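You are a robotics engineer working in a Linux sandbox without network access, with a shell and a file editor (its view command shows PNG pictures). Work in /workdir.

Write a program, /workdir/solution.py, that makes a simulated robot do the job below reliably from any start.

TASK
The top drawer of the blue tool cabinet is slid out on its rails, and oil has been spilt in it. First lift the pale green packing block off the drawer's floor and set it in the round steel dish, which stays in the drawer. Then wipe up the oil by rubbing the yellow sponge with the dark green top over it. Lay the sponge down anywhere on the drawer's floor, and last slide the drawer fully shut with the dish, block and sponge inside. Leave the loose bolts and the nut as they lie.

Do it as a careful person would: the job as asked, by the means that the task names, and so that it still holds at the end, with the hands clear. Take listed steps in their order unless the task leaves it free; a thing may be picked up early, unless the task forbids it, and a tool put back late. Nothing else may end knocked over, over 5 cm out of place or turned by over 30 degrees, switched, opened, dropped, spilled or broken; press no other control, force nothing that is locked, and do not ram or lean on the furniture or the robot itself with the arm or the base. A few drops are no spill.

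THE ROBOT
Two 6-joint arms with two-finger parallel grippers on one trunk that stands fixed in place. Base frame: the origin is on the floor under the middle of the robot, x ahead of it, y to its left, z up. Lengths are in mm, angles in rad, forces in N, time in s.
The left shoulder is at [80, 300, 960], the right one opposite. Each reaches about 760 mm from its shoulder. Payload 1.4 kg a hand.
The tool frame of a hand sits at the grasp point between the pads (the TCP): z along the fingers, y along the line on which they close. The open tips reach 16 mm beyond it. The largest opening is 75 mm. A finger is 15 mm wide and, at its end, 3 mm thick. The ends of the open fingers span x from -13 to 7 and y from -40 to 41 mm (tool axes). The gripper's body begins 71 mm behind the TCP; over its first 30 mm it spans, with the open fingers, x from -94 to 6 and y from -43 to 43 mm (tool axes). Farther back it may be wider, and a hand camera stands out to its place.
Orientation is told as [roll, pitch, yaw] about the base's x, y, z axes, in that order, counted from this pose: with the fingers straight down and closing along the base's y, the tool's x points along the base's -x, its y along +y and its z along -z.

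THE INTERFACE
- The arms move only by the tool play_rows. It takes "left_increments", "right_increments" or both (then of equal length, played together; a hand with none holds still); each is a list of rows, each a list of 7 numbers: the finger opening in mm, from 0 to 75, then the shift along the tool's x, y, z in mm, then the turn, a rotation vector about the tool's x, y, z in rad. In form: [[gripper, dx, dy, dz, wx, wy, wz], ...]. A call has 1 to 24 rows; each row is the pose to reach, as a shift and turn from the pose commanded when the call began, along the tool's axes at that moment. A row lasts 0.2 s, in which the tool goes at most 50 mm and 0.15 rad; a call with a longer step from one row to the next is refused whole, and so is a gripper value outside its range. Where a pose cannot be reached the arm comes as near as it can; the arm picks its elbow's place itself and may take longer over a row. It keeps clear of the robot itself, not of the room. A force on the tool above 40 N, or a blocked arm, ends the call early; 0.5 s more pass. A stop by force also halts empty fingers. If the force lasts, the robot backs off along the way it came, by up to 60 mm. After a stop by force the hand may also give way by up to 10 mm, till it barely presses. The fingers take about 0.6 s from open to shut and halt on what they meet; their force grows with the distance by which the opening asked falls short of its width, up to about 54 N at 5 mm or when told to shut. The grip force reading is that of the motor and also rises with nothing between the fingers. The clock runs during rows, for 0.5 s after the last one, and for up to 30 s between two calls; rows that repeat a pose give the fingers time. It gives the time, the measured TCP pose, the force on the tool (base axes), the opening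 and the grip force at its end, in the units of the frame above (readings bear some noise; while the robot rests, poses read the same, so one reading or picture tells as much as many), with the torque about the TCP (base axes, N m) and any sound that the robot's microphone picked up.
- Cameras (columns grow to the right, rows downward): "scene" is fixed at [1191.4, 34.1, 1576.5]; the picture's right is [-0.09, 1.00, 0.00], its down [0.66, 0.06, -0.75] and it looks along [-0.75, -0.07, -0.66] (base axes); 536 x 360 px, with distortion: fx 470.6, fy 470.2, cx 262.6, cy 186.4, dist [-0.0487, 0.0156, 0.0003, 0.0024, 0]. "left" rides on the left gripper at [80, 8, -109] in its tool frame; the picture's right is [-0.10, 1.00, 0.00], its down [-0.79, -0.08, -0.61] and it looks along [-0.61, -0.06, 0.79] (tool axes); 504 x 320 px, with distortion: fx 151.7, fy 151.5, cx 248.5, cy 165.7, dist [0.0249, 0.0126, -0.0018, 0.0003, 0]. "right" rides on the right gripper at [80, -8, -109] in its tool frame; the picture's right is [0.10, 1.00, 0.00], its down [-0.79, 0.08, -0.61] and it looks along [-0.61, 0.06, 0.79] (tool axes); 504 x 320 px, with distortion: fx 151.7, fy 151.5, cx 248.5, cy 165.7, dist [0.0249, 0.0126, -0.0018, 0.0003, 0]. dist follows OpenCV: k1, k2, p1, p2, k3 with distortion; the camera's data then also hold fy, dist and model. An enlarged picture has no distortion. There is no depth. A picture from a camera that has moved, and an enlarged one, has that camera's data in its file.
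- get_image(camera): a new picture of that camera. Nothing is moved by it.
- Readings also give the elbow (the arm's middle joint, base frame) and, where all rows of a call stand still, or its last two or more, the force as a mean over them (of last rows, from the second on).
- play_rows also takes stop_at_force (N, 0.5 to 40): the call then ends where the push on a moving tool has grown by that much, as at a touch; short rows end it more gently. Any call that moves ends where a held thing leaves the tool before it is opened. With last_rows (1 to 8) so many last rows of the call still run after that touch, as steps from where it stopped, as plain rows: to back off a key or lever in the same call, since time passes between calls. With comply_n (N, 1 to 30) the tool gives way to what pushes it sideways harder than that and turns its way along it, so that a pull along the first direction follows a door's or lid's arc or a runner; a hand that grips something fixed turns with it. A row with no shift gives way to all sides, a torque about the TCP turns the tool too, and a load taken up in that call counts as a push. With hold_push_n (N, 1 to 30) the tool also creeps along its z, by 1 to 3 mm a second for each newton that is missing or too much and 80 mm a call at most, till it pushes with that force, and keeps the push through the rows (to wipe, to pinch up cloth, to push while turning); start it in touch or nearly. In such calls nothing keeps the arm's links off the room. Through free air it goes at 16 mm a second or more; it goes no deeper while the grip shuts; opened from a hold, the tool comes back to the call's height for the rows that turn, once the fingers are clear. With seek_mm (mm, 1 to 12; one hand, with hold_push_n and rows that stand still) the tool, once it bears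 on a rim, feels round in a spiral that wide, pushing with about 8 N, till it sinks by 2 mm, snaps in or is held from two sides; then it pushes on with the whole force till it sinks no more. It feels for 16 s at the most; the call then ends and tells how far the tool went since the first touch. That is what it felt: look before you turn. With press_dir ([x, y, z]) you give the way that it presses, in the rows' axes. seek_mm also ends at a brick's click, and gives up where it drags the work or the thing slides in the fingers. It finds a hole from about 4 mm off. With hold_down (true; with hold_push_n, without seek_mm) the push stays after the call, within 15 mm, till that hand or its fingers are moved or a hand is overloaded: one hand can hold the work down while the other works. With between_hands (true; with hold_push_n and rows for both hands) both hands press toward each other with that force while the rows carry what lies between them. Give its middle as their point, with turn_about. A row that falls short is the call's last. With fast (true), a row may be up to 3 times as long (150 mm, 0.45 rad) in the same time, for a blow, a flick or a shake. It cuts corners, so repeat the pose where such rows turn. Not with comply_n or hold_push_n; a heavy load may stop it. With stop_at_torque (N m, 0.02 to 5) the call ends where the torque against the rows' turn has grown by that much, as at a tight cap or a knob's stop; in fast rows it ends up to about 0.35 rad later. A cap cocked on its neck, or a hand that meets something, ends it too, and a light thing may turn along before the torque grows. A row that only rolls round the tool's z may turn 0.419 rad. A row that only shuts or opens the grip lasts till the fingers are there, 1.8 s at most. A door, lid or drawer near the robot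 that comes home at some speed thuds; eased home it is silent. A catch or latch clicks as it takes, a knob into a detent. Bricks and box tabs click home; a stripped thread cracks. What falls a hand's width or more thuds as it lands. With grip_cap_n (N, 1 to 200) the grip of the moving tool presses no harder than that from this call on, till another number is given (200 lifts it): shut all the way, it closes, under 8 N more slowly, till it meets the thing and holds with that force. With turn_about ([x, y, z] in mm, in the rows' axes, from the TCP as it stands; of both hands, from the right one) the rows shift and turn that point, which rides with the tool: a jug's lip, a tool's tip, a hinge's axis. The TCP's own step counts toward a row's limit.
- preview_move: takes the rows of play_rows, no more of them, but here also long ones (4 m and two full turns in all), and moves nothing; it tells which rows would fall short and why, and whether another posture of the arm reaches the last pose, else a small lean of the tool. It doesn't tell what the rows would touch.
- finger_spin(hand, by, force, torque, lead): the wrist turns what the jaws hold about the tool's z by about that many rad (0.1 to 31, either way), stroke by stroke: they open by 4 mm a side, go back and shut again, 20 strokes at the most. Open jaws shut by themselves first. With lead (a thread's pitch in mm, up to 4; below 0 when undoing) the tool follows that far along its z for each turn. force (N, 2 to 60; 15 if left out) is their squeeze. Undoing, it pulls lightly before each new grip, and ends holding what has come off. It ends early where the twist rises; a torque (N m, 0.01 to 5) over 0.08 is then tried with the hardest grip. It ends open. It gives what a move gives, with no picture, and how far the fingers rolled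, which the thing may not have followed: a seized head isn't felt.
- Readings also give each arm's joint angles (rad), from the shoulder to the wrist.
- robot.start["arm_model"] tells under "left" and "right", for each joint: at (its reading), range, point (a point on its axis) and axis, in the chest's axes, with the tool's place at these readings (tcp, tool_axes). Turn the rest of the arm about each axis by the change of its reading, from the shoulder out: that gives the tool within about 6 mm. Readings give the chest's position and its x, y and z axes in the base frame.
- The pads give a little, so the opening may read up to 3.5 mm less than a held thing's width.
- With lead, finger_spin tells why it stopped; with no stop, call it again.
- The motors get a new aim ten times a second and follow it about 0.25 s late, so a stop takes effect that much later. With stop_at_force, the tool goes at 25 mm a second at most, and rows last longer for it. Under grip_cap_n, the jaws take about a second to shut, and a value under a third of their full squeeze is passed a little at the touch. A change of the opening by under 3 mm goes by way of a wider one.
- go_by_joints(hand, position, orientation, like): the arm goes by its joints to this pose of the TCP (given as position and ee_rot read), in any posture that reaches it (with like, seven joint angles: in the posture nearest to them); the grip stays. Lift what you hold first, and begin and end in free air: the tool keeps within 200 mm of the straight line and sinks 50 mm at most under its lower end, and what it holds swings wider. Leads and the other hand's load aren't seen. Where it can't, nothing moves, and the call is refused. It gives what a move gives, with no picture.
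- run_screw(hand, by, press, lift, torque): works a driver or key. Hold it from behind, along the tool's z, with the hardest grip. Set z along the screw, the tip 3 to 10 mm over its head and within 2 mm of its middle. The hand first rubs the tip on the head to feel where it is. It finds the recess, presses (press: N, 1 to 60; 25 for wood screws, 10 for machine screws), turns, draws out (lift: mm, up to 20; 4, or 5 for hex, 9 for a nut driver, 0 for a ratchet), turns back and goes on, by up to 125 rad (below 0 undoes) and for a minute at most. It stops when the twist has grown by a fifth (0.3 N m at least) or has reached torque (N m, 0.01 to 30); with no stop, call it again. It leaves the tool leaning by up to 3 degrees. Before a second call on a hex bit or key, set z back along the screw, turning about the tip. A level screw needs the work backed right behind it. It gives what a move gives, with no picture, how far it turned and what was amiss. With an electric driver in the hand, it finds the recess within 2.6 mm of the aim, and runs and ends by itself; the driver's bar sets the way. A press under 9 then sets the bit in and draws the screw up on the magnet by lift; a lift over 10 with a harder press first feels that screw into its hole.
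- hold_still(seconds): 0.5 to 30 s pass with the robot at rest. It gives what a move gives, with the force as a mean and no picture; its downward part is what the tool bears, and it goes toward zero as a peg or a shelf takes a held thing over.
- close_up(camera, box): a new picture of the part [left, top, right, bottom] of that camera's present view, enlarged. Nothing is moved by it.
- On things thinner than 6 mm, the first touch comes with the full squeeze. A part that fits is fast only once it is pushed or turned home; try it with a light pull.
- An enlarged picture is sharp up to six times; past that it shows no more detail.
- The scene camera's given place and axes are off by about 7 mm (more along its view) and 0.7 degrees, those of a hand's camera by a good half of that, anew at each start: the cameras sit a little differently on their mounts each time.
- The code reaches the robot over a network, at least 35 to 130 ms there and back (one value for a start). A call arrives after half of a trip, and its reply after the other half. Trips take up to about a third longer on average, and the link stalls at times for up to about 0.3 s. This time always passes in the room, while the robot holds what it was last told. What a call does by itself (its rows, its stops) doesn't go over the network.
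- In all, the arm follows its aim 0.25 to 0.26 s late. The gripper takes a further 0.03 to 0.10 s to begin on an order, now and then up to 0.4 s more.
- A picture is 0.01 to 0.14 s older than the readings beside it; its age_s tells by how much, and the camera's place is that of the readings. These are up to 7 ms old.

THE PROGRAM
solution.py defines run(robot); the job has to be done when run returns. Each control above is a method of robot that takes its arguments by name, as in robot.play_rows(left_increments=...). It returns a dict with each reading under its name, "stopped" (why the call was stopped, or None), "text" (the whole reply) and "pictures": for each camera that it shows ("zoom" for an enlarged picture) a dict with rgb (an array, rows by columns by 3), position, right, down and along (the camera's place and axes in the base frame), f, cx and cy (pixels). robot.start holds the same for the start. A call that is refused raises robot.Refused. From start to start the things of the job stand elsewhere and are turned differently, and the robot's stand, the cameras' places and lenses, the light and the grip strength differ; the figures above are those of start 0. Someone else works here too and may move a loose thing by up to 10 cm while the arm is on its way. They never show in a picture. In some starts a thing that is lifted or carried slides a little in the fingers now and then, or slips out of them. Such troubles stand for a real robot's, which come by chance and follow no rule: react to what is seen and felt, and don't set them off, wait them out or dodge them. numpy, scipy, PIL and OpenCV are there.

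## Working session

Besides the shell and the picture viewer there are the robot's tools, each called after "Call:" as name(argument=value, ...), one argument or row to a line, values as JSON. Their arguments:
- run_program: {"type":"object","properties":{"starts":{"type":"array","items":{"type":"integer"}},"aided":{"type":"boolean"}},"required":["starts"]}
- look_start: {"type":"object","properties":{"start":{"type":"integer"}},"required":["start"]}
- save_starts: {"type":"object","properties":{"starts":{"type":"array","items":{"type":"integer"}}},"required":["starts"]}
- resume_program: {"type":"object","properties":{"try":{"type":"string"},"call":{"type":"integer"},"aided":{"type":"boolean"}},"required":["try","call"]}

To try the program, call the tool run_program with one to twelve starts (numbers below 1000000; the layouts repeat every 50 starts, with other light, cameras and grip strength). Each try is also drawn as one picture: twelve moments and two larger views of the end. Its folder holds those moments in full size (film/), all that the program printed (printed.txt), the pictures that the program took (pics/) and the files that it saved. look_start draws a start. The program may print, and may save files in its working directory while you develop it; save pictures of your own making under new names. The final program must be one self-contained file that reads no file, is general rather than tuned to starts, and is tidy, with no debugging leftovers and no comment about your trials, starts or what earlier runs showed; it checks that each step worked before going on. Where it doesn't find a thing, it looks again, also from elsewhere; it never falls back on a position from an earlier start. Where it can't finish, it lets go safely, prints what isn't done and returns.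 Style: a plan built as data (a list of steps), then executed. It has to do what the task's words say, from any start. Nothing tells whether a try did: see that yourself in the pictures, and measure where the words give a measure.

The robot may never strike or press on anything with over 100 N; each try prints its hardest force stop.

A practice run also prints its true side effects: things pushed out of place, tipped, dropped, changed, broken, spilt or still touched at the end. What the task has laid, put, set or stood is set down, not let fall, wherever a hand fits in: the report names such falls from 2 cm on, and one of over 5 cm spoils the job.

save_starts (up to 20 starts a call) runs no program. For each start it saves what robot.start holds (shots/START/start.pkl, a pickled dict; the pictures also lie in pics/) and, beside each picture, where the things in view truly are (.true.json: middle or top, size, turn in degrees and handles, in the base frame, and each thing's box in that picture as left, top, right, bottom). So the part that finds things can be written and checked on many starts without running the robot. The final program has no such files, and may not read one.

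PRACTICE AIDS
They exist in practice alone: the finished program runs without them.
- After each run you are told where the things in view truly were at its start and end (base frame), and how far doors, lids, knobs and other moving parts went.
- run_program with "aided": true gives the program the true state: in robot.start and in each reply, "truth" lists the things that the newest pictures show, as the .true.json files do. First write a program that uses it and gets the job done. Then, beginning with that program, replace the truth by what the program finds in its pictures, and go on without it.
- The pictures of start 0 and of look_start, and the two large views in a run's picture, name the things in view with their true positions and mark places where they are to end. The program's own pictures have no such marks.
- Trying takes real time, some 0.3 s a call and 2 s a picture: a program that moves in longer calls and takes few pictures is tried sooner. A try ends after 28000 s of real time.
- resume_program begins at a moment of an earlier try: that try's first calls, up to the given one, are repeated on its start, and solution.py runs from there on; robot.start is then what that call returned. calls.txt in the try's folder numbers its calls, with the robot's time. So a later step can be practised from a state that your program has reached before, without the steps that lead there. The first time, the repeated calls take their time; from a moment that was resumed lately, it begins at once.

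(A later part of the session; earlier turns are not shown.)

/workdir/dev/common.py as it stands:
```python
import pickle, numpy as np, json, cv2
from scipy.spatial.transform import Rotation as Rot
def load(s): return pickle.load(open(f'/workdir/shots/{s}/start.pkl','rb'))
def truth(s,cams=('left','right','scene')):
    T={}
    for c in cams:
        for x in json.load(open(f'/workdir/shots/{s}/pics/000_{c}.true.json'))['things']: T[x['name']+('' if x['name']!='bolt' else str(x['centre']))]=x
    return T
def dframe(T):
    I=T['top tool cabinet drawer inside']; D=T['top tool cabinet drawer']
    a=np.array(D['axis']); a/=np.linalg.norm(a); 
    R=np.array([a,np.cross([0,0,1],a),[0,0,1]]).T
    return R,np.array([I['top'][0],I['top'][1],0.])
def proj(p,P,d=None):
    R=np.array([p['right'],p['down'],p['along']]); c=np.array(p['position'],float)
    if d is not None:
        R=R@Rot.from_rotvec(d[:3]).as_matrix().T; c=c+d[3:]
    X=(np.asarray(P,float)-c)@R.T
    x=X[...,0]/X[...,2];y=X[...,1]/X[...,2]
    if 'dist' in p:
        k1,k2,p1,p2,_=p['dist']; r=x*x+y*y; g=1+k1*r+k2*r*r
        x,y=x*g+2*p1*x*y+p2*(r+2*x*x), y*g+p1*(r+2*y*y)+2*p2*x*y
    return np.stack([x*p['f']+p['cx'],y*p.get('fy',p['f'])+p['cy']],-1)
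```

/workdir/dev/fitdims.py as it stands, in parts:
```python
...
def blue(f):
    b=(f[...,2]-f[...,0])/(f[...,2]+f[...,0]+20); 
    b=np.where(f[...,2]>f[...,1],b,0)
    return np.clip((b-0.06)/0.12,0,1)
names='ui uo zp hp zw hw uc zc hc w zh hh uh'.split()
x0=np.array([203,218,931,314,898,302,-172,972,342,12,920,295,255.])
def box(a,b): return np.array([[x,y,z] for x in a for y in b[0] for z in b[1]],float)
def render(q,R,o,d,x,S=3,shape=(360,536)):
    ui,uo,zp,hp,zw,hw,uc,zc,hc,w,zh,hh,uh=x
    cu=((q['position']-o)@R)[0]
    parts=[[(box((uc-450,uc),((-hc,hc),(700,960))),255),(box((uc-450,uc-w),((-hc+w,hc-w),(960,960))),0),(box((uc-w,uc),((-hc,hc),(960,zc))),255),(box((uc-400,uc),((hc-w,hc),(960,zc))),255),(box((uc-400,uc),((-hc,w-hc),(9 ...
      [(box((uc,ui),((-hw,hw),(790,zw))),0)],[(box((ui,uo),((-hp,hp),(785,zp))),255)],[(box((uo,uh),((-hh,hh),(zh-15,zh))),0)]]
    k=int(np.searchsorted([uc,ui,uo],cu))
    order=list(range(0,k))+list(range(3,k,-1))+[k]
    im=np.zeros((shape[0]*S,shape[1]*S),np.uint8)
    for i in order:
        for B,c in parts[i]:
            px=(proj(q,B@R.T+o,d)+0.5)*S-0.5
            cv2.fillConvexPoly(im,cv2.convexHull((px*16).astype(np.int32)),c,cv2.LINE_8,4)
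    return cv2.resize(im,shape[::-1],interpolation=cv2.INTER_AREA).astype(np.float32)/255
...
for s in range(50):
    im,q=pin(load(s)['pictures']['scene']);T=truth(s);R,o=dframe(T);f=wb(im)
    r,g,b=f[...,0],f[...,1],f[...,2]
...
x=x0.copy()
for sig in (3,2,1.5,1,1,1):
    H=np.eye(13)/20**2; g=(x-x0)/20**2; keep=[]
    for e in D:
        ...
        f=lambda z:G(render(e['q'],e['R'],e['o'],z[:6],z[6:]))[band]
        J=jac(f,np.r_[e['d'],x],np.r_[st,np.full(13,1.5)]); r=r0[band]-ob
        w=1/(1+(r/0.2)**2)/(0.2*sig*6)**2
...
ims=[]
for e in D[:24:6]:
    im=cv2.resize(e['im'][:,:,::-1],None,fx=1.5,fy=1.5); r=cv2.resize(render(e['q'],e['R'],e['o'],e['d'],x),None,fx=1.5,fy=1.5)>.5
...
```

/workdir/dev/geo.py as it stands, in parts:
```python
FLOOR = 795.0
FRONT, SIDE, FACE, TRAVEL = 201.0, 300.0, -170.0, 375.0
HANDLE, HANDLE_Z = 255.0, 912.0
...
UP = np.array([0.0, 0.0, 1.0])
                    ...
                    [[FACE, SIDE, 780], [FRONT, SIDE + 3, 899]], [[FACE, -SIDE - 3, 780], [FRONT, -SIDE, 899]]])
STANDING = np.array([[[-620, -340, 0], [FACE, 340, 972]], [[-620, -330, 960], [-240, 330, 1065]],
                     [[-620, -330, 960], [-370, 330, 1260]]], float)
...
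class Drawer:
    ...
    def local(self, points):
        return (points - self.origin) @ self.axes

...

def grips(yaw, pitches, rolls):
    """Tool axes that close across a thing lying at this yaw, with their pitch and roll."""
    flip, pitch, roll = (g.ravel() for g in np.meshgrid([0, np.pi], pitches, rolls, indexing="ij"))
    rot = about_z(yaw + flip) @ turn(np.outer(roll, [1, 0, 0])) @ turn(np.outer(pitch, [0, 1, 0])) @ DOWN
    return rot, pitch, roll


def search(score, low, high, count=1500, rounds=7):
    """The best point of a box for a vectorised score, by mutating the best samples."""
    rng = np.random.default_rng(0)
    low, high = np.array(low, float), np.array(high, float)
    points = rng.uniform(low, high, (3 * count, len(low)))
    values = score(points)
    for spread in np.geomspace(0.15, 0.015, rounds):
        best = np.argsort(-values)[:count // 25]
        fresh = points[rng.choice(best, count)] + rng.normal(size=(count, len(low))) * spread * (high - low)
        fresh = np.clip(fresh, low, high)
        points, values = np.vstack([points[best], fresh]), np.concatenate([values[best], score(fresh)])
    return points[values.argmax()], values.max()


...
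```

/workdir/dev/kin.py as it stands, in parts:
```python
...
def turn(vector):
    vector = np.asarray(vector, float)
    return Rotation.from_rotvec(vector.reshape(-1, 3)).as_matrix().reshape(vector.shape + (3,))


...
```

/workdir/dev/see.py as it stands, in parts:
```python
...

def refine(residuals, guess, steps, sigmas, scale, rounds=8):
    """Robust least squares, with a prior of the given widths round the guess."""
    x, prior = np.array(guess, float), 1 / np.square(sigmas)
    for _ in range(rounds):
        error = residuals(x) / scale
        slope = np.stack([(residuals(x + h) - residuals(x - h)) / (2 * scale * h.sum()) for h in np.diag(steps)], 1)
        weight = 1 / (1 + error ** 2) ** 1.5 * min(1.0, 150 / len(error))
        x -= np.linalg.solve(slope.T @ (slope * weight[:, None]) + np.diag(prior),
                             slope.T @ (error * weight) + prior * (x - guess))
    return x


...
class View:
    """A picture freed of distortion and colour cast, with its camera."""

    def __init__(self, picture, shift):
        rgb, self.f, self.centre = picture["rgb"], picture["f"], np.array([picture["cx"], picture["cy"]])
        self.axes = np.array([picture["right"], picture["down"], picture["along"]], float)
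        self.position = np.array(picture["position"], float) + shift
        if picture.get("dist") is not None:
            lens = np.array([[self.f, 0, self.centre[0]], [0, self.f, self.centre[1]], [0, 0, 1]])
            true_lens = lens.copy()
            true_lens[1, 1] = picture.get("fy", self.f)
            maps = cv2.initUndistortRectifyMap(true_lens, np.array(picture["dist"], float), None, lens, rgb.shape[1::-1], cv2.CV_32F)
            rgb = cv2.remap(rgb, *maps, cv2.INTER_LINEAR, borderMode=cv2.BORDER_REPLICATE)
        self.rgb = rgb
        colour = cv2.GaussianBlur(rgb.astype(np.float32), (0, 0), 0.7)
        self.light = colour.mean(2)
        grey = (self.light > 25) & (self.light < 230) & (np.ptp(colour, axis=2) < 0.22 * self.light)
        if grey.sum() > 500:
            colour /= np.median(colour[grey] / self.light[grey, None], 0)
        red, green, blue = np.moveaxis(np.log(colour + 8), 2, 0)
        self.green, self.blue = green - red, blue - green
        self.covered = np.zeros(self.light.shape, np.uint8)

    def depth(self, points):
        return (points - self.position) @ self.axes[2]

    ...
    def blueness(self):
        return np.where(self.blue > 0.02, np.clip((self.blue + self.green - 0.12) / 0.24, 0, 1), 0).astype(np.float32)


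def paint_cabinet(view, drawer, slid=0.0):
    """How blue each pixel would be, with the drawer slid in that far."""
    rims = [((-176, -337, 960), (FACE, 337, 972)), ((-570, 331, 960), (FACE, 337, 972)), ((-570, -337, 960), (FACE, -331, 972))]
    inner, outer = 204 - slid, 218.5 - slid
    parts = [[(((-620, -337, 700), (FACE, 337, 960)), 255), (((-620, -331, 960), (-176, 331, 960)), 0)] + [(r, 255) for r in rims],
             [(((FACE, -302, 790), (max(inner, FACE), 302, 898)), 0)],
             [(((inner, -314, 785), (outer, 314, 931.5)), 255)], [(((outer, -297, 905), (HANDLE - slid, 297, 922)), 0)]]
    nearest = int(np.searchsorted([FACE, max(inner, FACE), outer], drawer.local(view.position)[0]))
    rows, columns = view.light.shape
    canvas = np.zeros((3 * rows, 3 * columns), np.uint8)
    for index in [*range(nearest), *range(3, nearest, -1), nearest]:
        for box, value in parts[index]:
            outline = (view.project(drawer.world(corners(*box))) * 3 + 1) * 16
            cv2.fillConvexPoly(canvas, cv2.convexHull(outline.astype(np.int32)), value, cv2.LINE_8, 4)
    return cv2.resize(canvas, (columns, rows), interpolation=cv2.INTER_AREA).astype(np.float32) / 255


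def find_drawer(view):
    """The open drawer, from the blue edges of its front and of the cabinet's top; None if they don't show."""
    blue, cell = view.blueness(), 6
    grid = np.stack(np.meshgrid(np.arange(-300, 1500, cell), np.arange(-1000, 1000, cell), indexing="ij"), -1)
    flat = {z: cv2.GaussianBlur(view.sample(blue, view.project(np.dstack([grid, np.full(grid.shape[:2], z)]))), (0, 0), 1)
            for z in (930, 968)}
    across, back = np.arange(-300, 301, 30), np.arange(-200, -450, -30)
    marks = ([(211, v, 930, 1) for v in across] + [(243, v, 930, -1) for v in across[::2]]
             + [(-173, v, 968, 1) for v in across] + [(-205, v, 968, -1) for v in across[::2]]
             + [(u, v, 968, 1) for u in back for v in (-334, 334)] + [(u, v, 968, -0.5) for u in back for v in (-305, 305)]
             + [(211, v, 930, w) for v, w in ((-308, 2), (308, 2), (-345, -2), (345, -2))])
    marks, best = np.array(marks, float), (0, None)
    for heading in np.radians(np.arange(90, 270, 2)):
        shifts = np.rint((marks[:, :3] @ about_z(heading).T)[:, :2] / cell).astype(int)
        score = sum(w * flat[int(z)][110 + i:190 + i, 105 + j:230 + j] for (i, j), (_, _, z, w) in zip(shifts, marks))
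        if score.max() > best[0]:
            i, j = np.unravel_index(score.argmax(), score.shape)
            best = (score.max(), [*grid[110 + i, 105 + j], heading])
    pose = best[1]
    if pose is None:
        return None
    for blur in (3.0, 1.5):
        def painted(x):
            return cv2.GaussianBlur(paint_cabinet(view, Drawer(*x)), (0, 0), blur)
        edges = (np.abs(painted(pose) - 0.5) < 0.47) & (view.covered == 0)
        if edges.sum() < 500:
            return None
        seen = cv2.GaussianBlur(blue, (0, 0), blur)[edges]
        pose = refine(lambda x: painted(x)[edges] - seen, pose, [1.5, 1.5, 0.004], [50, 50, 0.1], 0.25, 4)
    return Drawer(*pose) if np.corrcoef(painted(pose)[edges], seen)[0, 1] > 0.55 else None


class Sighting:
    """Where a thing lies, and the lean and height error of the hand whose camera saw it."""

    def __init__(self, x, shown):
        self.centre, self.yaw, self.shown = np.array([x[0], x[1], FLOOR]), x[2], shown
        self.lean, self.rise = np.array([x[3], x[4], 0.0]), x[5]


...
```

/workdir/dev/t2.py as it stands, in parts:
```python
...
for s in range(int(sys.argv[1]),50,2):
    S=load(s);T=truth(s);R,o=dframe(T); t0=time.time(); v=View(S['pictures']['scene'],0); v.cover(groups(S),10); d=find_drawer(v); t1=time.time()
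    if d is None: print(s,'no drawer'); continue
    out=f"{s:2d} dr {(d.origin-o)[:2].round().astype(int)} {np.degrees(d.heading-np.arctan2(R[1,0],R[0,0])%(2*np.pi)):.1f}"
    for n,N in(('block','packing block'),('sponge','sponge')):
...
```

View /workdir/dev/v.png

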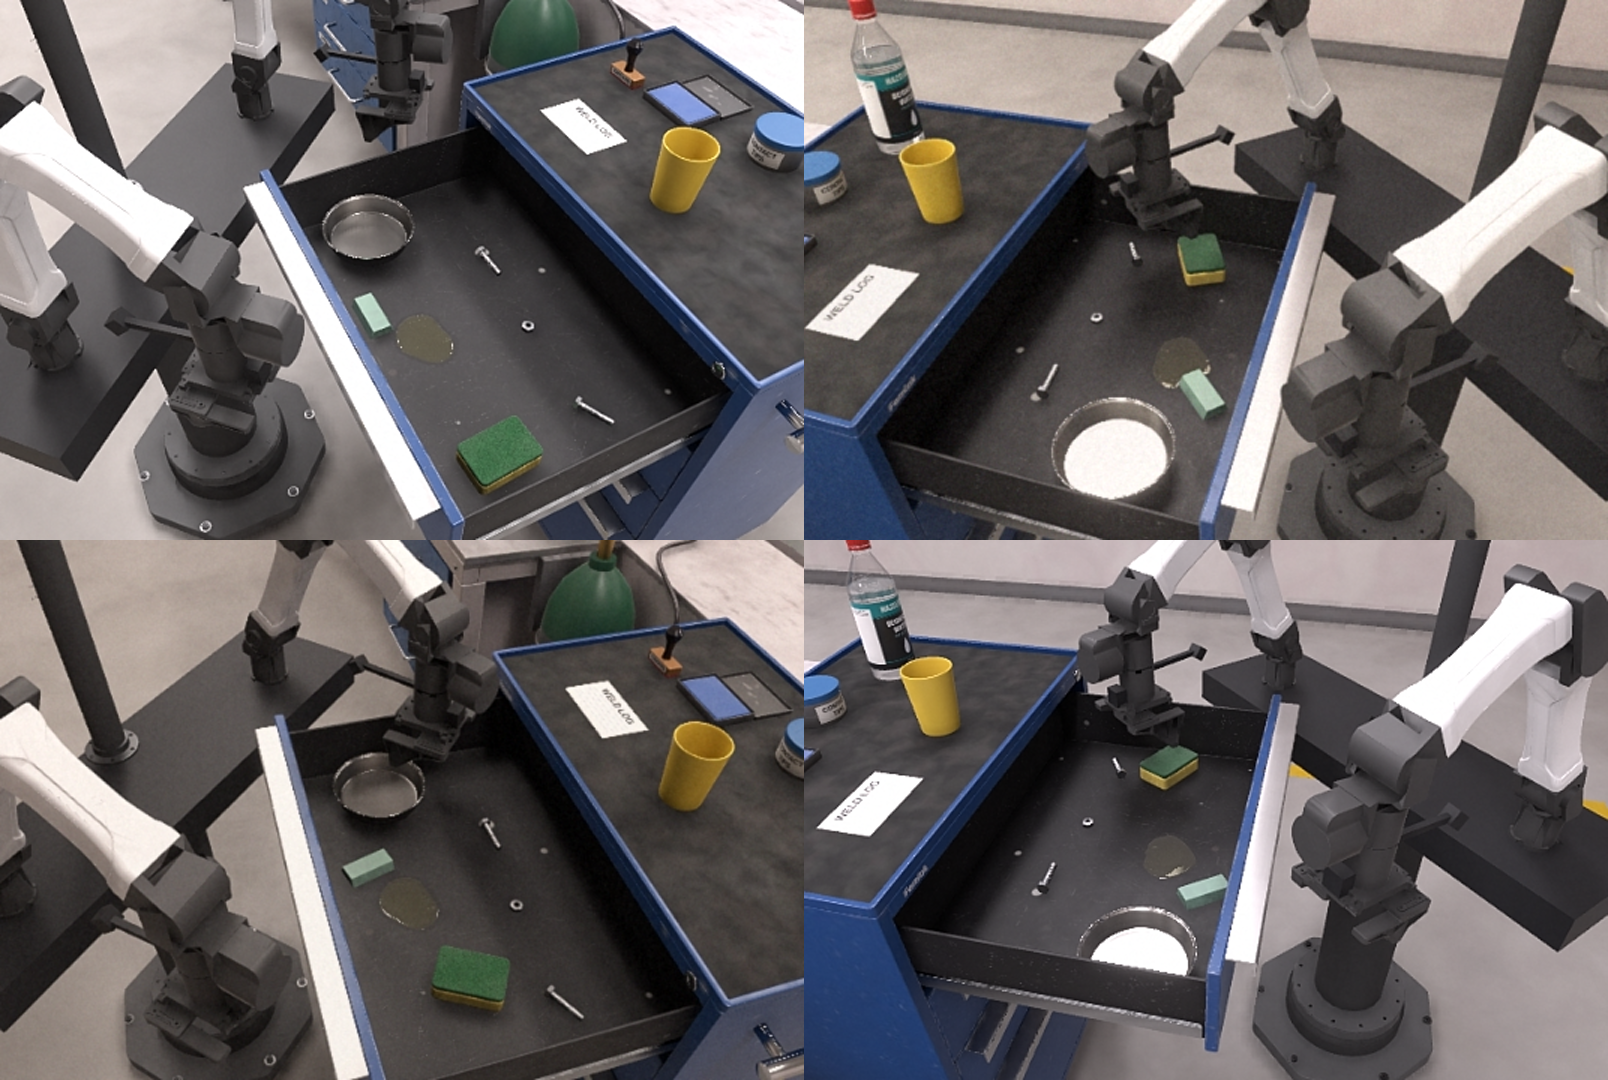

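```bash
cd /workdir/dev; python3 - <<'E'
s=open('fitdims.py').read()
s=s.replace("names='ui uo zp hp zw hw uc zc hc w zh hh uh'.split()","names='ui uo zp hp zw hw uc zc hc w zh hh uh zb uf hb zl'.split()")
s=s.replace("x0=np.array([203,218,931,314,898,302,-172,972,342,12,920,295,255.])","x0=np.array([204,218.5,931.5,314,898,302,-156,972,340,8,920,295,255.,935,-170,335,785])")
s=s.replace("ui,uo,zp,hp,zw,hw,uc,zc,hc,w,zh,hh,uh=x","ui,uo,zp,hp,zw,hw,uc,zc,hc,w,zh,hh,uh,zb,uf,hb,zl=x")
a=s.index("    parts=[["); b=s.index("    k=int(")
s=s[:a]+"""    parts=[[(box((uc-450,uf),((-hb,hb),(700,950))),255),(box((uf,uf),((-hw,hw),(790,zb))),0) if cu>uf else (box((uf,uf),((0,0),(790,790))),0),(box((uc-450,uc),((-hc,hc),(zb,960))),255),(box((uc-450,uc-w),((-hc+w,hc-w),(960,960))),0),(box((uc-w,uc),((-hc,hc),(960,zc))),255),(box((uc-400,uc),((hc-w,hc),(960,zc))),255),(box((uc-400,uc),((-hc,w-hc),(960,zc))),255)],
      [(box((uf,ui),((-hw,hw),(790,zw))),0)],[(box((ui,uo),((-hp,hp),(zl,zp))),255)],[(box((uo,uh),((-hh,hh),(zh-15,zh))),0)]]
"""+s[b:]
s=s.replace("np.eye(13)","np.eye(17)").replace("np.full(13,1.5)","np.full(17,1.5)").replace("searchsorted([uc,ui,uo]","searchsorted([uf,ui,uo]").replace("(3,2,1.5,1,1,1)","(4,3,2,1.5,1,1,1)").replace("D[:24:6]","D[1:25:6]")
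open('fitdims2.py','w').write(s)
E
time python3 fitdims2.py
```

```text
39
{'ui': 204.8, 'uo': 218.7, 'zp': 931.4, 'hp': 314.4, 'zw': 896.0, 'hw': 303.0, 'uc': -152.6, 'zc': 969.1, 'hc': 342.0, 'w': 11.6, 'zh': 922.3, 'hh': 296.3, 'uh': 255.0, 'zb': 935.0, 'uf': -166.2, 'hb': 335.8, 'zl': 788.4}
{'ui': 204.8, 'uo': 218.8, 'zp': 931.3, 'hp': 314.5, 'zw': 895.9, 'hw': 303.6, 'uc': -152.0, 'zc': 968.5, 'hc': 342.3, 'w': 12.4, 'zh': 923.0, 'hh': 296.3, 'uh': 255.0, 'zb': 934.0, 'uf': -163.9, 'hb': 336.6, 'zl': 789.1}
{'ui': 204.7, 'uo': 218.9, 'zp': 931.3, 'hp': 314.5, 'zw': 896.0, 'hw': 303.9, 'uc': -151.8, 'zc': 968.4, 'hc': 342.5, 'w': 12.7, 'zh': 924.2, 'hh': 296.5, 'uh': 255.2, 'zb': 933.4, 'uf': -162.5, 'hb': 336.9, 'zl': 789.3}
{'ui': 204.4, 'uo': 219.0, 'zp': 931.2, 'hp': 314.5, 'zw': 896.4, 'hw': 304.1, 'uc': -151.7, 'zc': 968.5, 'hc': 342.4, 'w': 12.7, 'zh': 925.1, 'hh': 296.5, 'uh': 255.9, 'zb': 933.2, 'uf': -161.6, 'hb': 337.2, 'zl': 789.4}
{'ui': 204.2, 'uo': 219.2, 'zp': 931.2, 'hp': 314.7, 'zw': 896.9, 'hw': 304.3, 'uc': -151.8, 'zc': 968.8, 'hc': 342.3, 'w': 12.5, 'zh': 927.2, 'hh': 297.7, 'uh': 254.6, 'zb': 933.0, 'uf': -161.1, 'hb': 337.4, 'zl': 789.5}
{'ui': 204.1, 'uo': 219.3, 'zp': 931.1, 'hp': 314.7, 'zw': 897.0, 'hw': 304.3, 'uc': -151.9, 'zc': 968.9, 'hc': 342.2, 'w': 12.4, 'zh': 928.3, 'hh': 298.0, 'uh': 253.4, 'zb': 933.1, 'uf': -160.5, 'hb': 337.7, 'zl': 789.3}
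{'ui': 204.2, 'uo': 219.4, 'zp': 931.0, 'hp': 314.8, 'zw': 897.0, 'hw': 304.4, 'uc': -151.8, 'zc': 968.9, 'hc': 342.2, 'w': 12.5, 'zh': 928.8, 'hh': 297.9, 'uh': 255.2, 'zb': 933.2, 'uf': -160.0, 'hb': 338.0, 'zl': 789.4}
[0.0086438  0.00600362 0.00756007 5.06543522 5.12050291 5.30765229]
real	0m46.170s
user	1m15.012s
sys	0m2.162s
```

View /workdir/dev/v.png

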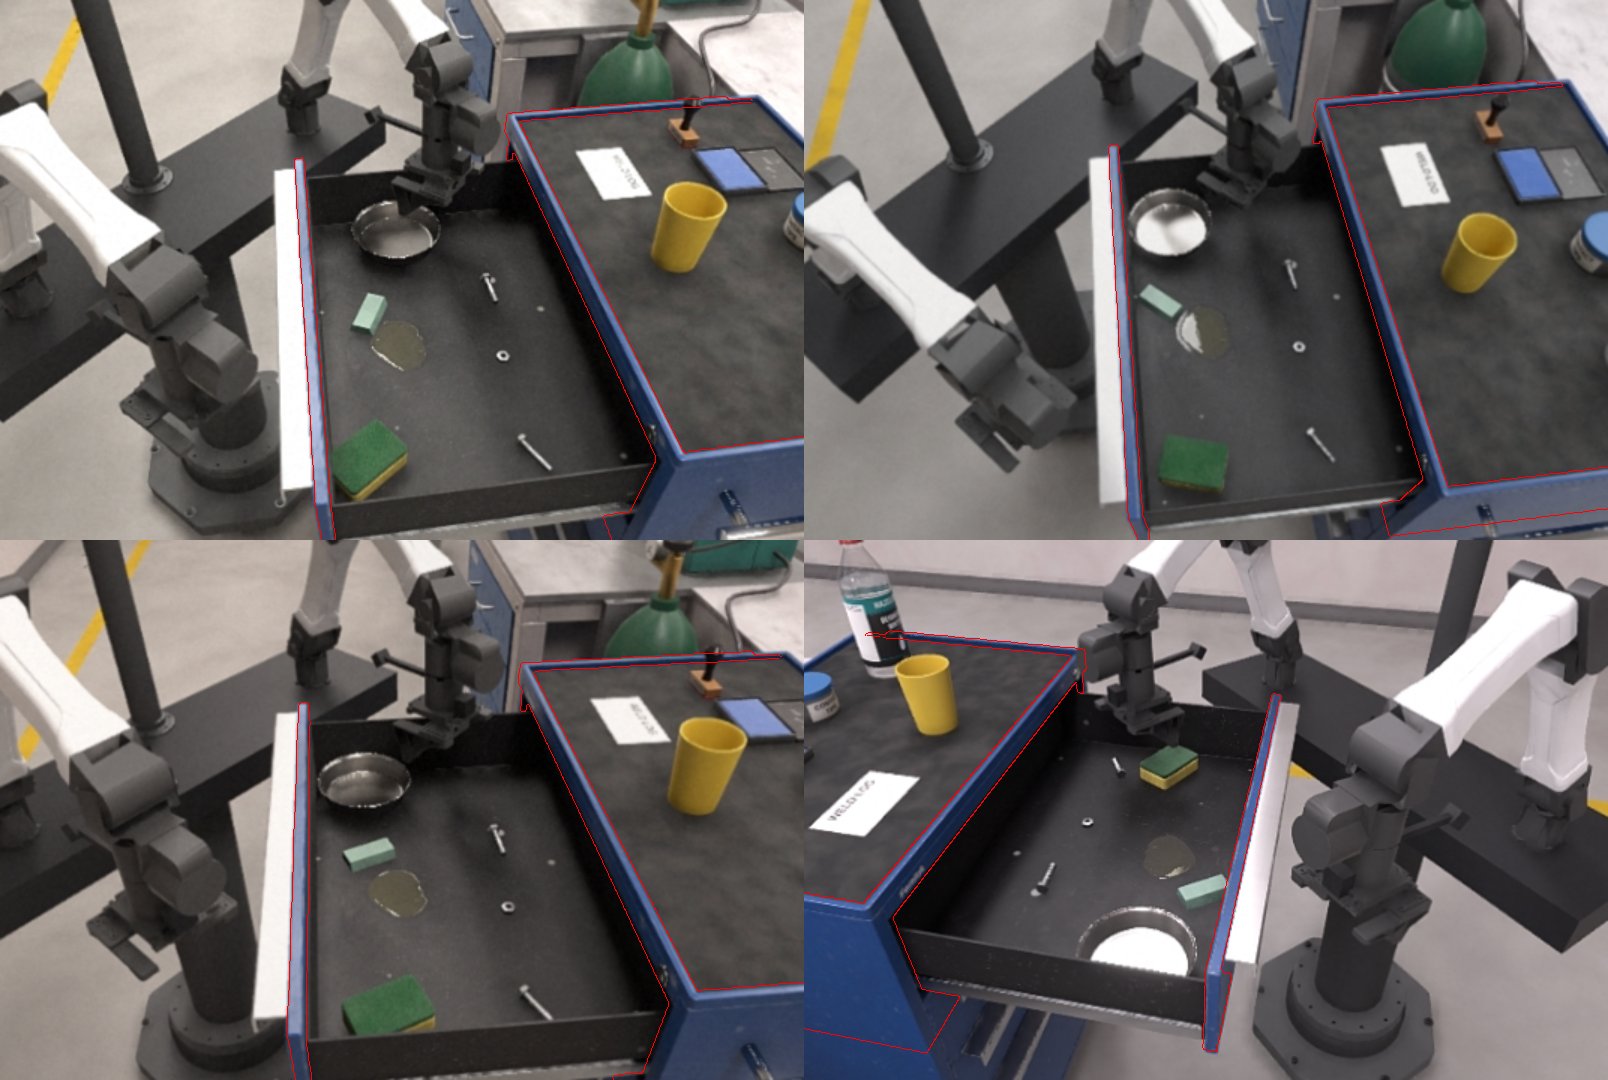

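```bash
cd /workdir/dev; python3 - <<'E'
s=open('geo.py').read()
s=s.replace("201.0, 300.0, -170.0, 375.0","201.0, 300.0, -152.0, 375.0")
s=s.replace("[[[-620, -340, 0], [FACE, 340, 972]]","[[[-620, -342, 0], [FACE, 342, 969]]")
a=s.index("def grips("); b=s.index("def search(")
s=s[:a]+s[b:]
open('geo.py','w').write(s)
s=open('see.py').read()
a=s.index("    rims = ["); b=s.index("    nearest = int(")
s=s[:a]+'''    inner, outer = 204 - slid, 219 - slid
    parts = [[(((-600, -338, 500), (-162, 338, 950)), 255), (((-600, -342, 933), (FACE, 342, 960)), 255),
              (((-600, -330, 960), (-164, 330, 960)), 0), (((-164, -342, 960), (FACE, 342, 969)), 255),
              (((-550, 330, 960), (FACE, 342, 969)), 255), (((-550, -342, 960), (FACE, -330, 969)), 255)],
             [(((-162, -304, 790), (max(inner, -162), 304, 897)), 0)],
             [(((inner, -315, 789), (outer, 315, 931)), 255)], [(((outer, -298, 912), (HANDLE - slid, 298, 927)), 0)]]
    if drawer.local(view.position)[0] > -162:
        parts[0].insert(1, (((-162, -304, 790), (-162, 304, 933)), 0))
'''+s[b:]
s=s.replace("np.searchsorted([FACE, max(inner, FACE), outer]","np.searchsorted([-162, max(inner, -162), outer]")
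s=s.replace("(-173, v, 968, 1)","(-158, v, 968, 1)").replace("(-205, v, 968, -1)","(-195, v, 968, -1)").replace("(-334, 334)","(-336, 336)")
s=s.replace("    return Drawer(*pose) if np.corr","    find_drawer.score=np.corrcoef(painted(pose)[edges], seen)[0, 1]\n    return Drawer(*pose) if np.corr")
open('see.py','w').write(s)
s=open('t2.py').read()
s=s.replace(":.1f}\"\n    for n",":.1f} c{find_drawer.score:.2f}\"\n    for n")
open('t2.py','w').write(s)
E
export OMP_NUM_THREADS=1 OPENBLAS_NUM_THREADS=1; python3 t2.py 0 > a0 & python3 t2.py 1 > a1; wait; sort -n a0 a1
```

```text
 0 dr [-20   5] -0.5 c0.90 | [ 5 -3] -1 m0.85 s1.0 | [ 4 -2] -1 m0.94 s1.0 | dish [ 2 -3] 0.90
0.3094174861907959 0.5351366996765137
0.3304152488708496 2.0503997802734375e-05
 1 dr [5 6] 0.2 c0.74 | [-4 -3] 1 m0.95 s1.0 | [-2 -3] 2 m0.98 s1.0 | dish [-2  2] 0.79
 2 dr [ 0 -3] 0.1 c0.95 | [ 0 -3] 0 m0.82 s1.0 | [2 1] 2 m0.88 s1.0 | dish [0 1] 0.97
3 no drawer
 4 dr [-2 -8] -0.1 c0.91 | [-2 -5] 1 m0.90 s1.0 | [ 0 -2] -1 m0.96 s1.0 | dish [ 0 -2] 0.84
 5 dr [-16   0] 0.4 c0.84 | [ 5 -4] -0 m0.86 s1.0 | [6 1] -0 m0.89 s1.0 | dish [-4 -5] 0.84
 6 dr [  7 -19] 0.7 c0.60 | [ 6 -6] -1 m0.88 s1.0 | [ 9 -6] 1 m0.95 s0.9 | dish [-6 -3] 0.71
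 7 dr [ 11 -12] -0.0 c0.89 | [ 0 -3] -1 m0.86 s1.0 | [ 1 -5] 0 m0.96 s1.0 | dish [-3 -3] 0.90
 8 dr [3 5] 0.1 c0.64 | [ 1 -5] -1 m0.86 s1.0 | [0 0] -0 m0.92 s1.0 | dish [ 5 -7] 0.95
 9 dr [15 -4] 0.4 c0.91 | [-2  2] 1 m0.86 s1.0 | [ 0 -1] 0 m0.94 s1.0 | dish [-1  5] 0.97
10 dr [-2  1] 0.3 c0.62 | [ -1 -12] -0 m0.80 s1.0 | [ 2 -8] 0 m0.98 s0.7 | dish [ -8 -10] 0.94
11 dr [ -5 -15] 0.9 c0.61 | [ 1 -5] 3 m0.93 s1.0 | [ 2 -5] 1 m0.98 s1.0 | dish [ 1 -3] 0.90
12 dr [ -5 -14] 0.1 c0.69 | [3 0] 1 m0.92 s1.0 | [ 1 -2] 1 m0.95 s0.9 | dish [-6  8] 0.84
13 dr [-15  17] -0.3 c0.94 | [0 1] 2 m0.85 s1.0 | [2 4] -0 m0.96 s1.0 | dish [5 2] 0.92
14 dr [ 2 13] -0.0 c0.91 | [ 2 -4] -1 m0.79 s1.0 | [ 2 -3] 2 m0.86 s1.0 | dish [-1  0] 0.86
15 dr [13  4] -1.3 c0.90 | [ 1 -1] -1 m0.84 s1.0 | [ 3 -4] -1 m0.97 s1.0 | dish [0 0] 0.92
16 dr [8 4] -0.2 c0.93 | [1 2] 4 m0.79 s1.0 | [3 9] 0 m0.96 s1.0 | dish [1 3] 0.80
17 no drawer
18 dr [-16  -7] 0.6 c0.61 | [  1 -12] 2 m0.89 s1.0 | [ 3 -8] -1 m0.99 s0.5 | dish [ -8 -10] 0.74
19 no drawer
20 dr [-11   0] -0.5 c0.76 | [0 3] -0 m0.93 s1.0 | [-1  0] -0 m0.99 s1.0 | dish [3 3] 0.81
21 dr [ -5 -25] -0.2 c0.62 | [0 5] 0 m0.87 s1.0 | [ 0 10] 0 m0.98 s1.0 | dish [4 5] 0.86
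22 dr [-4 31] -0.3 c0.68 | [-2  1] -4 m0.82 s1.0 | [2 2] -1 m0.98 s1.0 | dish [-2 -4] 0.73
23 no drawer
24 dr [ 12 -28] -0.1 c0.66 | [-3 -8] -1 m0.93 s1.0 | [-3 -9] -0 m0.96 s1.0 | dish [ 0 -2] 0.85
25 dr [ 5 -7] -0.0 c0.77 | [ 5 -9] -2 m0.93 s1.0 | [ 6 -9] -0 m0.98 s1.0 | dish [ 0 -8] 0.77
26 dr [17  3] 0.1 c0.79 | [-2  1] 0 m0.97 s1.0 | [-1  3] 2 m0.98 s0.9 | dish [ 2 -7] 0.82
27 dr [12 -6] 0.8 c0.91 | [-1 -2] -0 m0.84 s1.0 | [0 1] -0 m0.96 s1.0 | dish [-1  0] 0.93
28 dr [5 4] -0.3 c0.72 | [5 8] -7 m0.72 s1.0 | [ 4 12] -0 m0.87 s1.0 | dish [0 2] 0.87
29 dr [ -9 -11] -1.4 c0.92 | [1 0] -1 m0.85 s1.0 | [3 8] -2 m0.94 s0.9 | dish [-9 -4] 0.91
30 no drawer
31 dr [ 17 -18] 0.3 c0.82 | [ 0 -5] 1 m0.86 s1.0 | [  2 -11] 4 m0.71 s1.0 | dish [ 1 -5] 0.88
32 dr [-7 -3] -0.3 c0.88 | [ 3 -6] -1 m0.92 s1.0 | [ 4 -5] -3 m0.89 s1.0 | dish [-5  1] 0.86
33 dr [-7 12] -0.1 c0.90 | [ 1 -1] -4 m0.83 s1.0 | [3 0] 0 m0.96 s1.0 | dish [-1 -4] 0.81
34 dr [ 1 -8] 0.5 c0.67 | [0 3] 2 m0.90 s1.0 | [ 0 12] -1 m0.98 s0.6 | dish [4 5] 0.79
35 dr [-7 -7] -0.1 c0.72 | [1 5] 0 m0.89 s1.0 | [ 0 10] -0 m0.98 s1.0 | dish [3 2] 0.90
36 dr [-5  9] -0.2 c0.78 | [ 2 -4] 1 m0.92 s1.0 | [ 2 -3] -1 m0.90 s1.0 | dish [ 2 -7] 0.82
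37 no drawer
38 dr [-1 21] -0.9 c0.89 | [ 2 -3] -3 m0.90 s1.0 | [ 2 -3] -2 m0.97 s0.9 | dish [ 2 -1] 0.75
39 dr [ 6 -9] 0.4 c0.81 | [ 2 -8] -1 m0.93 s1.0 | [ 1 -9] 1 m0.98 s1.0 | dish [ 2 -3] 0.90
40 dr [9 1] 0.2 c0.92 | [ 0 -3] 0 m0.86 s1.0 | [ 2 -1] -0 m0.97 s1.0 | dish [0 0] 0.97
41 dr [ 6 -6] -0.3 c0.94 | [-2  1] -4 m0.81 s1.0 | [3 5] 4 m0.96 s0.9 | dish [-1  4] 0.97
42 dr [-7 -5] -0.4 c0.95 | [ 2 -1] 1 m0.83 s1.0 | [3 3] -1 m0.96 s1.0 | dish [3 3] 0.63
43 dr [-3  6] 0.1 c0.96 | [0 2] -0 m0.92 s1.0 | [1 2] -0 m0.97 s0.9 | dish [-1  0] 0.86
44 no drawer
45 dr [-2  4] -0.7 c0.75 | [-2 -7] 0 m0.91 s1.0 | [ 0 -4] -2 m0.94 s1.0 | dish [-3 -1] 0.77
46 dr [-3  0] -0.2 c0.93 | [3 1] 1 m0.80 s1.0 | [4 4] 1 m0.96 s1.0 | dish [2 2] 0.84
47 dr [ 15 -10] -0.5 c0.66 | [-2 -8] -0 m0.90 s1.0 | [  1 -12] -0 m0.98 s1.0 | dish [-4 -2] 1.00
48 dr [-16   3] 0.9 c0.73 | [ 2 -7] 1 m0.85 s1.0 | [5 0] 1 m0.94 s1.0 | dish [-7 -7] 0.87
49 no drawer
```

```bash
cd /workdir/dev; cat > t3.py <<'E'
from common import *
import time,sys
exec(open('kin.py').read()+open('geo.py').read()+open('see.py').read().replace("seen)[0, 1] > 0.55","seen)[0, 1] > -1"))
ims=[]
for s in [int(a) for a in sys.argv[1:]]:
    S=load(s);T=truth(s);R,o=dframe(T); v=View(S['pictures']['scene'],0)
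    d=find_drawer(v); print(s,(d.origin-o).round(),find_drawer.score)
    p=paint_cabinet(v,d); b=v.blueness()
    ims.append(np.hstack([v.rgb[:,:,::-1],(np.dstack([b,b,p])*255).astype(np.uint8)]))
cv2.imwrite('v.png',np.vstack(ims))
E
python3 t3.py 3 17 37
```

```text
3 [-24.  -9.   0.] 0.3921671309938493
17 [-10.  21.   0.] 0.42208375984820073
37 [-10.  -6.   0.] 0.4980779865038762
```

View /workdir/dev/v.png

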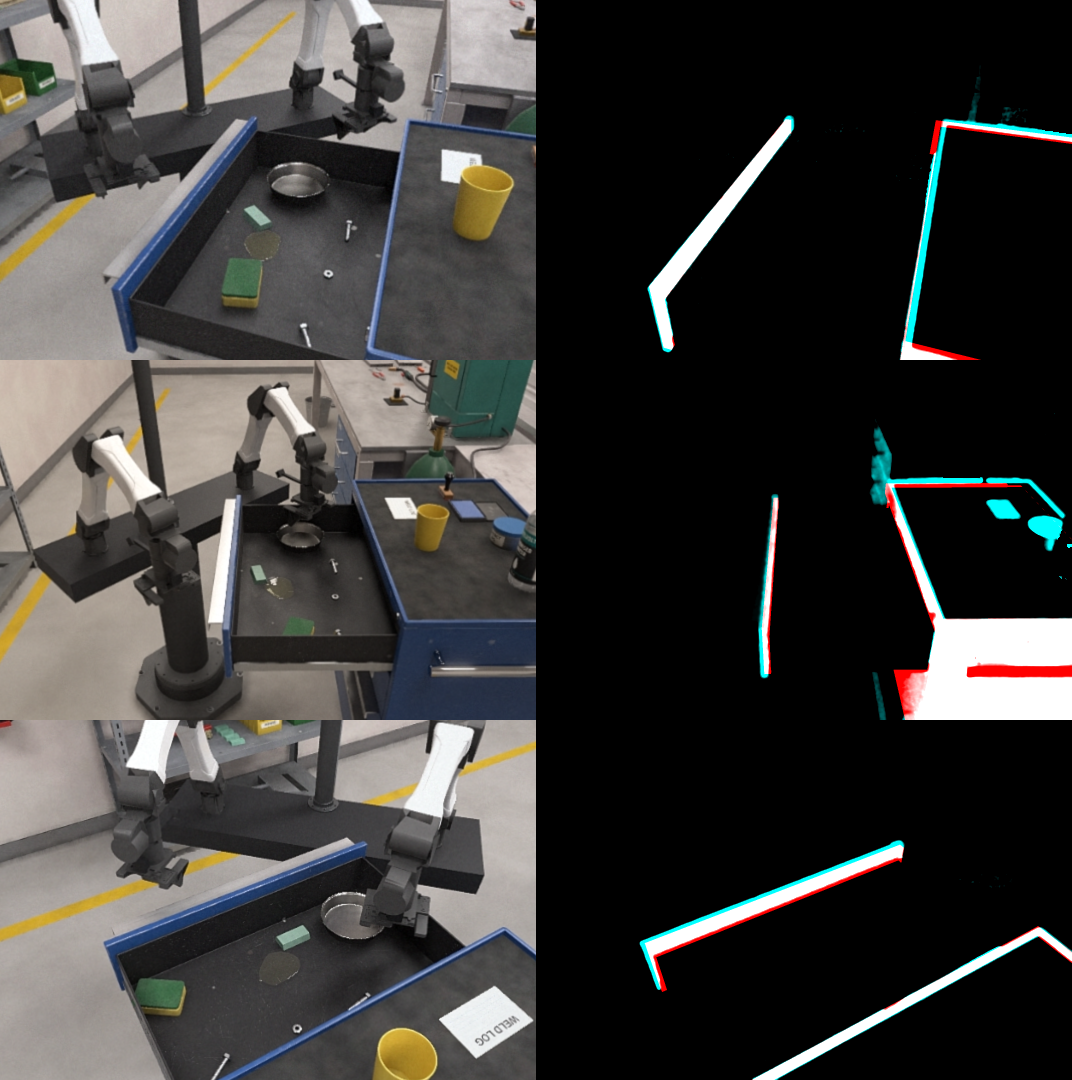

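```bash
cd /workdir/dev; python3 - <<'E'
s=open('see.py').read()
s=s.replace("    def __init__(self, picture, shift):","    def __init__(self, picture):").replace('np.array(picture["position"], float) + shift','np.array(picture["position"], float)')
s=s.replace("    def depth(self, points):",'''    def corrected(self, tilt, shift):
        view = copy.copy(self)
        view.axes, view.position = self.axes @ turn(tilt).T, self.position + shift
        return view

    def depth(self, points):''')
a=s.index("    pose = best[1]\n"); b=s.index("class Sighting")
s=s[:a]+'''    if best[1] is None:
        return None
    guess = x = np.r_[best[1], 0, 0, 0]

    def painted(x, blur):
        return cv2.GaussianBlur(paint_cabinet(view.corrected([x[3], x[4], 0], x[5] * UP), Drawer(*x[:3])), (0, 0), blur)

    for blur in (4.0, 2.0, 1.2):
        edges = (np.abs(painted(x, blur) - 0.5) < 0.47) & (view.covered == 0)
        if edges.sum() < 500:
            return None
        seen = cv2.GaussianBlur(blue, (0, 0), blur)[edges]
        x = refine(lambda x: painted(x, blur)[edges] - seen, x, [1.5, 1.5, 0.004, 0.002, 0.002, 1.5],
                   [50, 50, 0.1, 0.008, 0.008, 6], 0.2, 5, guess)
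    near = (np.abs(painted(x, 4.0) - 0.5) < 0.48) & (view.covered == 0)
    find_drawer.score=np.corrcoef(painted(x, 1.0)[near], blue[near])[0, 1]
    if not np.corrcoef(painted(x, 1.0)[near], blue[near])[0, 1] > 0.55:
        return None
    return Drawer(*x[:3]), np.array([x[3], x[4], 0]), x[5] * UP


'''+s[b:]
s=s.replace("def refine(residuals, guess, steps, sigmas, scale, rounds=8):","def refine(residuals, guess, steps, sigmas, scale, rounds=8, expected=None):")
s=s.replace("    x, prior = np.array(guess, float), 1 / np.square(sigmas)\n","    x, prior = np.array(guess, float), 1 / np.square(sigmas)\n    expected = x.copy() if expected is None else expected\n").replace("prior * (x - guess))","prior * (x - expected))")
open('see.py','w').write(s)
s=open('kin.py').read()
s="import copy\n\n"+s
open('kin.py','w').write(s)
s=open('t2.py').read()
s=s.replace("['scene'],0)","['scene'])").replace("    out=f\"{s:2d}","    d,ti,sh=d; v=v.corrected(ti,sh)\n    out=f\"{s:2d}")
open('t2.py','w').write(s)
E
export OMP_NUM_THREADS=1 OPENBLAS_NUM_THREADS=1; python3 t2.py 0 > a0 & python3 t2.py 1 > a1; wait; sort -n a0 a1 | cut -c1-100
```

```text
 0 dr [-16   9] -0.5 c0.97 | [2 0] -1 m0.86 s1.0 | [ 3 -1] -0 m0.94 s1.0 | dish [ 0 -1] 0.93
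0.6308352947235107 0.5239531993865967
0.6803538799285889 0.4974656105041504
 1 dr [0 5] 0.0 c0.92 | [-1 -5] 1 m0.94 s1.0 | [ 0 -3] 2 m0.99 s1.0 | dish [ 5 -1] 0.72
 2 dr [ 1 -5] 0.1 c0.97 | [ 0 -2] 0 m0.82 s1.0 | [1 3] 2 m0.86 s1.0 | dish [0 1] 0.97
 3 dr [ -2 -11] 0.4 c0.84 | [ 1 -2] -0 m0.89 s1.0 | [ 2 -1] -0 m0.98 s1.0 | dish [ 0 -1] 0.72
 4 dr [-2 -7] -0.1 c0.95 | [-2 -5] 1 m0.90 s1.0 | [ 0 -2] -1 m0.96 s1.0 | dish [ 1 -3] 0.84
 5 dr [-9  3] 0.2 c0.98 | [ 1 -1] -0 m0.88 s1.0 | [3 2] -0 m0.91 s1.0 | dish [0 0] 0.88
 6 dr [ 16 -13] 0.2 c0.97 | [1 1] 1 m0.91 s1.0 | [ 2 -1] 1 m0.98 s0.9 | dish [-1  0] 0.77
 7 dr [ 2 -3] 0.3 c0.98 | [0 0] -1 m0.84 s1.0 | [1 0] 1 m0.96 s1.0 | dish [-6  2] 0.90
 8 dr [ 2 -4] 0.1 c0.90 | [ 1 -2] -1 m0.86 s1.0 | [0 0] -0 m0.94 s1.0 | dish [ 5 -2] 0.96
 9 dr [11 -6] 0.4 c0.98 | [0 1] 2 m0.84 s1.0 | [ 2 -1] 0 m0.93 s1.0 | dish [0 3] 0.93
10 dr [ 0 -6] -0.2 c0.92 | [ 0 -2] -2 m0.83 s1.0 | [ 1 -4] 0 m0.98 s0.7 | dish [-6  2] 0.93
11 dr [-14 -14] 0.9 c0.89 | [ 0 -3] 3 m0.93 s1.0 | [ 1 -2] 1 m0.96 s1.0 | dish [-3 -3] 0.89
12 dr [ 2 -2] 0.3 c0.86 | [ 2 -1] 1 m0.91 s1.0 | [ 1 -1] 2 m0.95 s0.9 | dish [-7  5] 0.86
13 dr [-5  5] -0.6 c0.97 | [0 0] 2 m0.86 s1.0 | [2 0] -0 m0.96 s1.0 | dish [5 2] 0.93
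14 dr [4 5] -0.2 c0.97 | [ 3 -3] -1 m0.78 s1.0 | [ 4 -1] 2 m0.84 s1.0 | dish [0 0] 0.85
15 dr [8 3] -1.3 c0.97 | [1 0] -1 m0.83 s1.0 | [ 3 -1] -1 m0.96 s1.0 | dish [0 0] 0.91
16 dr [7 2] -0.2 c0.97 | [1 0] 4 m0.80 s1.0 | [3 6] 0 m0.97 s1.0 | dish [1 1] 0.83
17 dr [ 1 -2] 0.2 c0.88 | [ 1 -4] -1 m0.92 s1.0 | [1 1] 1 m0.98 s0.7 | dish [2 3] 0.64
18 dr [ -4 -14] 0.2 c0.93 | [ 1 -2] 1 m0.91 s1.0 | [ 3 -5] -1 m0.99 s0.5 | dish [-7  6] 0.73
19 dr [8 6] -0.3 c0.93 | [-2 -3] -1 m0.90 s1.0 | [ 0 -2] -0 m0.96 s1.0 | dish [-3 10] 0.77
20 dr [-14   1] -0.1 c0.95 | [ 0 -2] -0 m0.93 s1.0 | [ 1 -2] -0 m0.98 s1.0 | dish [ 1 -2] 0.80
21 dr [  0 -10] -0.1 c0.84 | [0 1] 0 m0.89 s1.0 | [2 4] 0 m0.99 s1.0 | dish [6 1] 0.87
22 dr [ 6 21] -0.8 c0.97 | [0 0] -1 m0.85 s1.0 | [ 2 -1] -1 m0.99 s1.0 | dish [0 0] 0.86
23 dr [-3  4] -0.3 c0.86 | [ 0 -2] -1 m0.90 s1.0 | [-2 -1] -0 m0.98 s1.0 | dish [2 0] 0.85
24 dr [  6 -17] 0.0 c0.91 | [-1 -5] -1 m0.94 s1.0 | [-1 -4] -0 m0.95 s1.0 | dish [ 0 -2] 0.81
25 dr [12  3] -0.1 c0.94 | [ 2 -4] -1 m0.93 s1.0 | [ 3 -4] 0 m0.99 s1.0 | dish [ 0 -4] 0.80
26 dr [11  0] 0.0 c0.86 | [-1  1] 1 m0.96 s1.0 | [-2  6] 3 m0.98 s0.9 | dish [ 2 -8] 0.82
27 dr [ 8 -8] 0.6 c0.97 | [ 0 -1] -0 m0.83 s1.0 | [1 4] -0 m0.96 s1.0 | dish [0 0] 0.92
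28 dr [14 -5] -0.3 c0.97 | [1 2] -6 m0.76 s1.0 | [2 3] -1 m0.92 s1.0 | dish [0 1] 0.95
29 dr [-5 -1] -0.9 c0.98 | [ 0 -1] -1 m0.86 s1.0 | [2 4] -2 m0.96 s1.0 | dish [-10  -3] 0.90
30 dr [ 7 -5] -0.3 c0.88 | [-2 -5] 2 m0.92 s1.0 | [ 2 -1] 0 m0.96 s1.0 | dish [ 6 -1] 0.92
31 dr [ 5 -6] 0.7 c0.98 | [-1  0] 1 m0.84 s1.0 | [ 2 -1] 1 m0.98 s0.9 | dish [-9  2] 0.82
32 dr [-4  9] -0.1 c0.97 | [ 0 -1] -1 m0.91 s1.0 | [3 0] -2 m0.90 s1.0 | dish [-6  4] 0.85
33 dr [ 0 11] -0.5 c0.98 | [0 0] -2 m0.85 s1.0 | [2 0] 0 m0.97 s1.0 | dish [-1  0] 0.90
34 dr [ 6 -1] 0.6 c0.90 | [-2  2] 2 m0.92 s1.0 | [0 6] -0 m0.98 s0.6 | dish [-3  3] 0.81
35 dr [-6  0] 0.1 c0.91 | [0 3] 0 m0.90 s1.0 | [0 6] -0 m0.98 s1.0 | dish [3 2] 0.91
36 dr [-4  1] -0.2 c0.96 | [ 3 -2] 1 m0.92 s1.0 | [ 1 -2] -0 m0.91 s1.0 | dish [ 3 -2] 0.86
37 dr [12 -8] -0.1 c0.98 | [ 1 -1] 0 m0.84 s1.0 | [3 0] -1 m0.96 s1.0 | dish [3 2] 1.00
38 dr [ 0 19] -0.9 c0.94 | [ 1 -2] -3 m0.91 s1.0 | [ 2 -3] -2 m0.97 s0.9 | dish [2 0] 0.76
39 dr [-9 -1] 0.7 c0.98 | [ 1 -1] -2 m0.90 s1.0 | [2 0] 1 m0.97 s1.0 | dish [1 0] 0.85
40 dr [ 8 -4] 0.1 c0.97 | [ 1 -1] 0 m0.85 s1.0 | [4 2] -0 m0.96 s1.0 | dish [0 1] 0.96
41 dr [ 0 -7] -0.2 c0.97 | [0 1] -3 m0.81 s1.0 | [4 5] 4 m0.96 s0.9 | dish [0 3] 0.95
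42 dr [-4 -5] -0.5 c0.97 | [2 0] 1 m0.84 s1.0 | [3 3] -1 m0.96 s1.0 | dish [2 2] 0.64
43 dr [-5  4] -0.0 c0.97 | [1 1] -0 m0.93 s1.0 | [2 1] -1 m0.97 s0.9 | dish [ 0 -1] 0.85
44 dr [-10  -3] 0.1 c0.95 | [ 0 -2] -0 m0.92 s1.0 | [ 0 -3] 0 m0.96 s1.0 | dish [ 1 -2] 0.81
45 dr [ 4 -3] -0.6 c0.92 | [-2 -5] 0 m0.92 s1.0 | [ 0 -4] -1 m0.95 s1.0 | dish [ 6 -3] 0.82
46 dr [4 2] -0.3 c0.97 | [2 0] 1 m0.81 s1.0 | [4 3] 1 m0.97 s1.0 | dish [0 2] 0.88
47 dr [-5  2] -0.3 c0.97 | [ 2 -1] -0 m0.87 s1.0 | [2 0] -0 m0.98 s1.0 | dish [1 0] 0.97
48 dr [-5  2] 0.4 c0.98 | [0 0] 1 m0.86 s1.0 | [2 1] 1 m0.97 s1.0 | dish [1 0] 0.82
49 dr [-6 -2] 0.4 c0.94 | [-2 -3] 0 m0.89 s1.0 | [ 1 -2] 0 m0.98 s1.0 | dish [ 2 -2] 0.77
```

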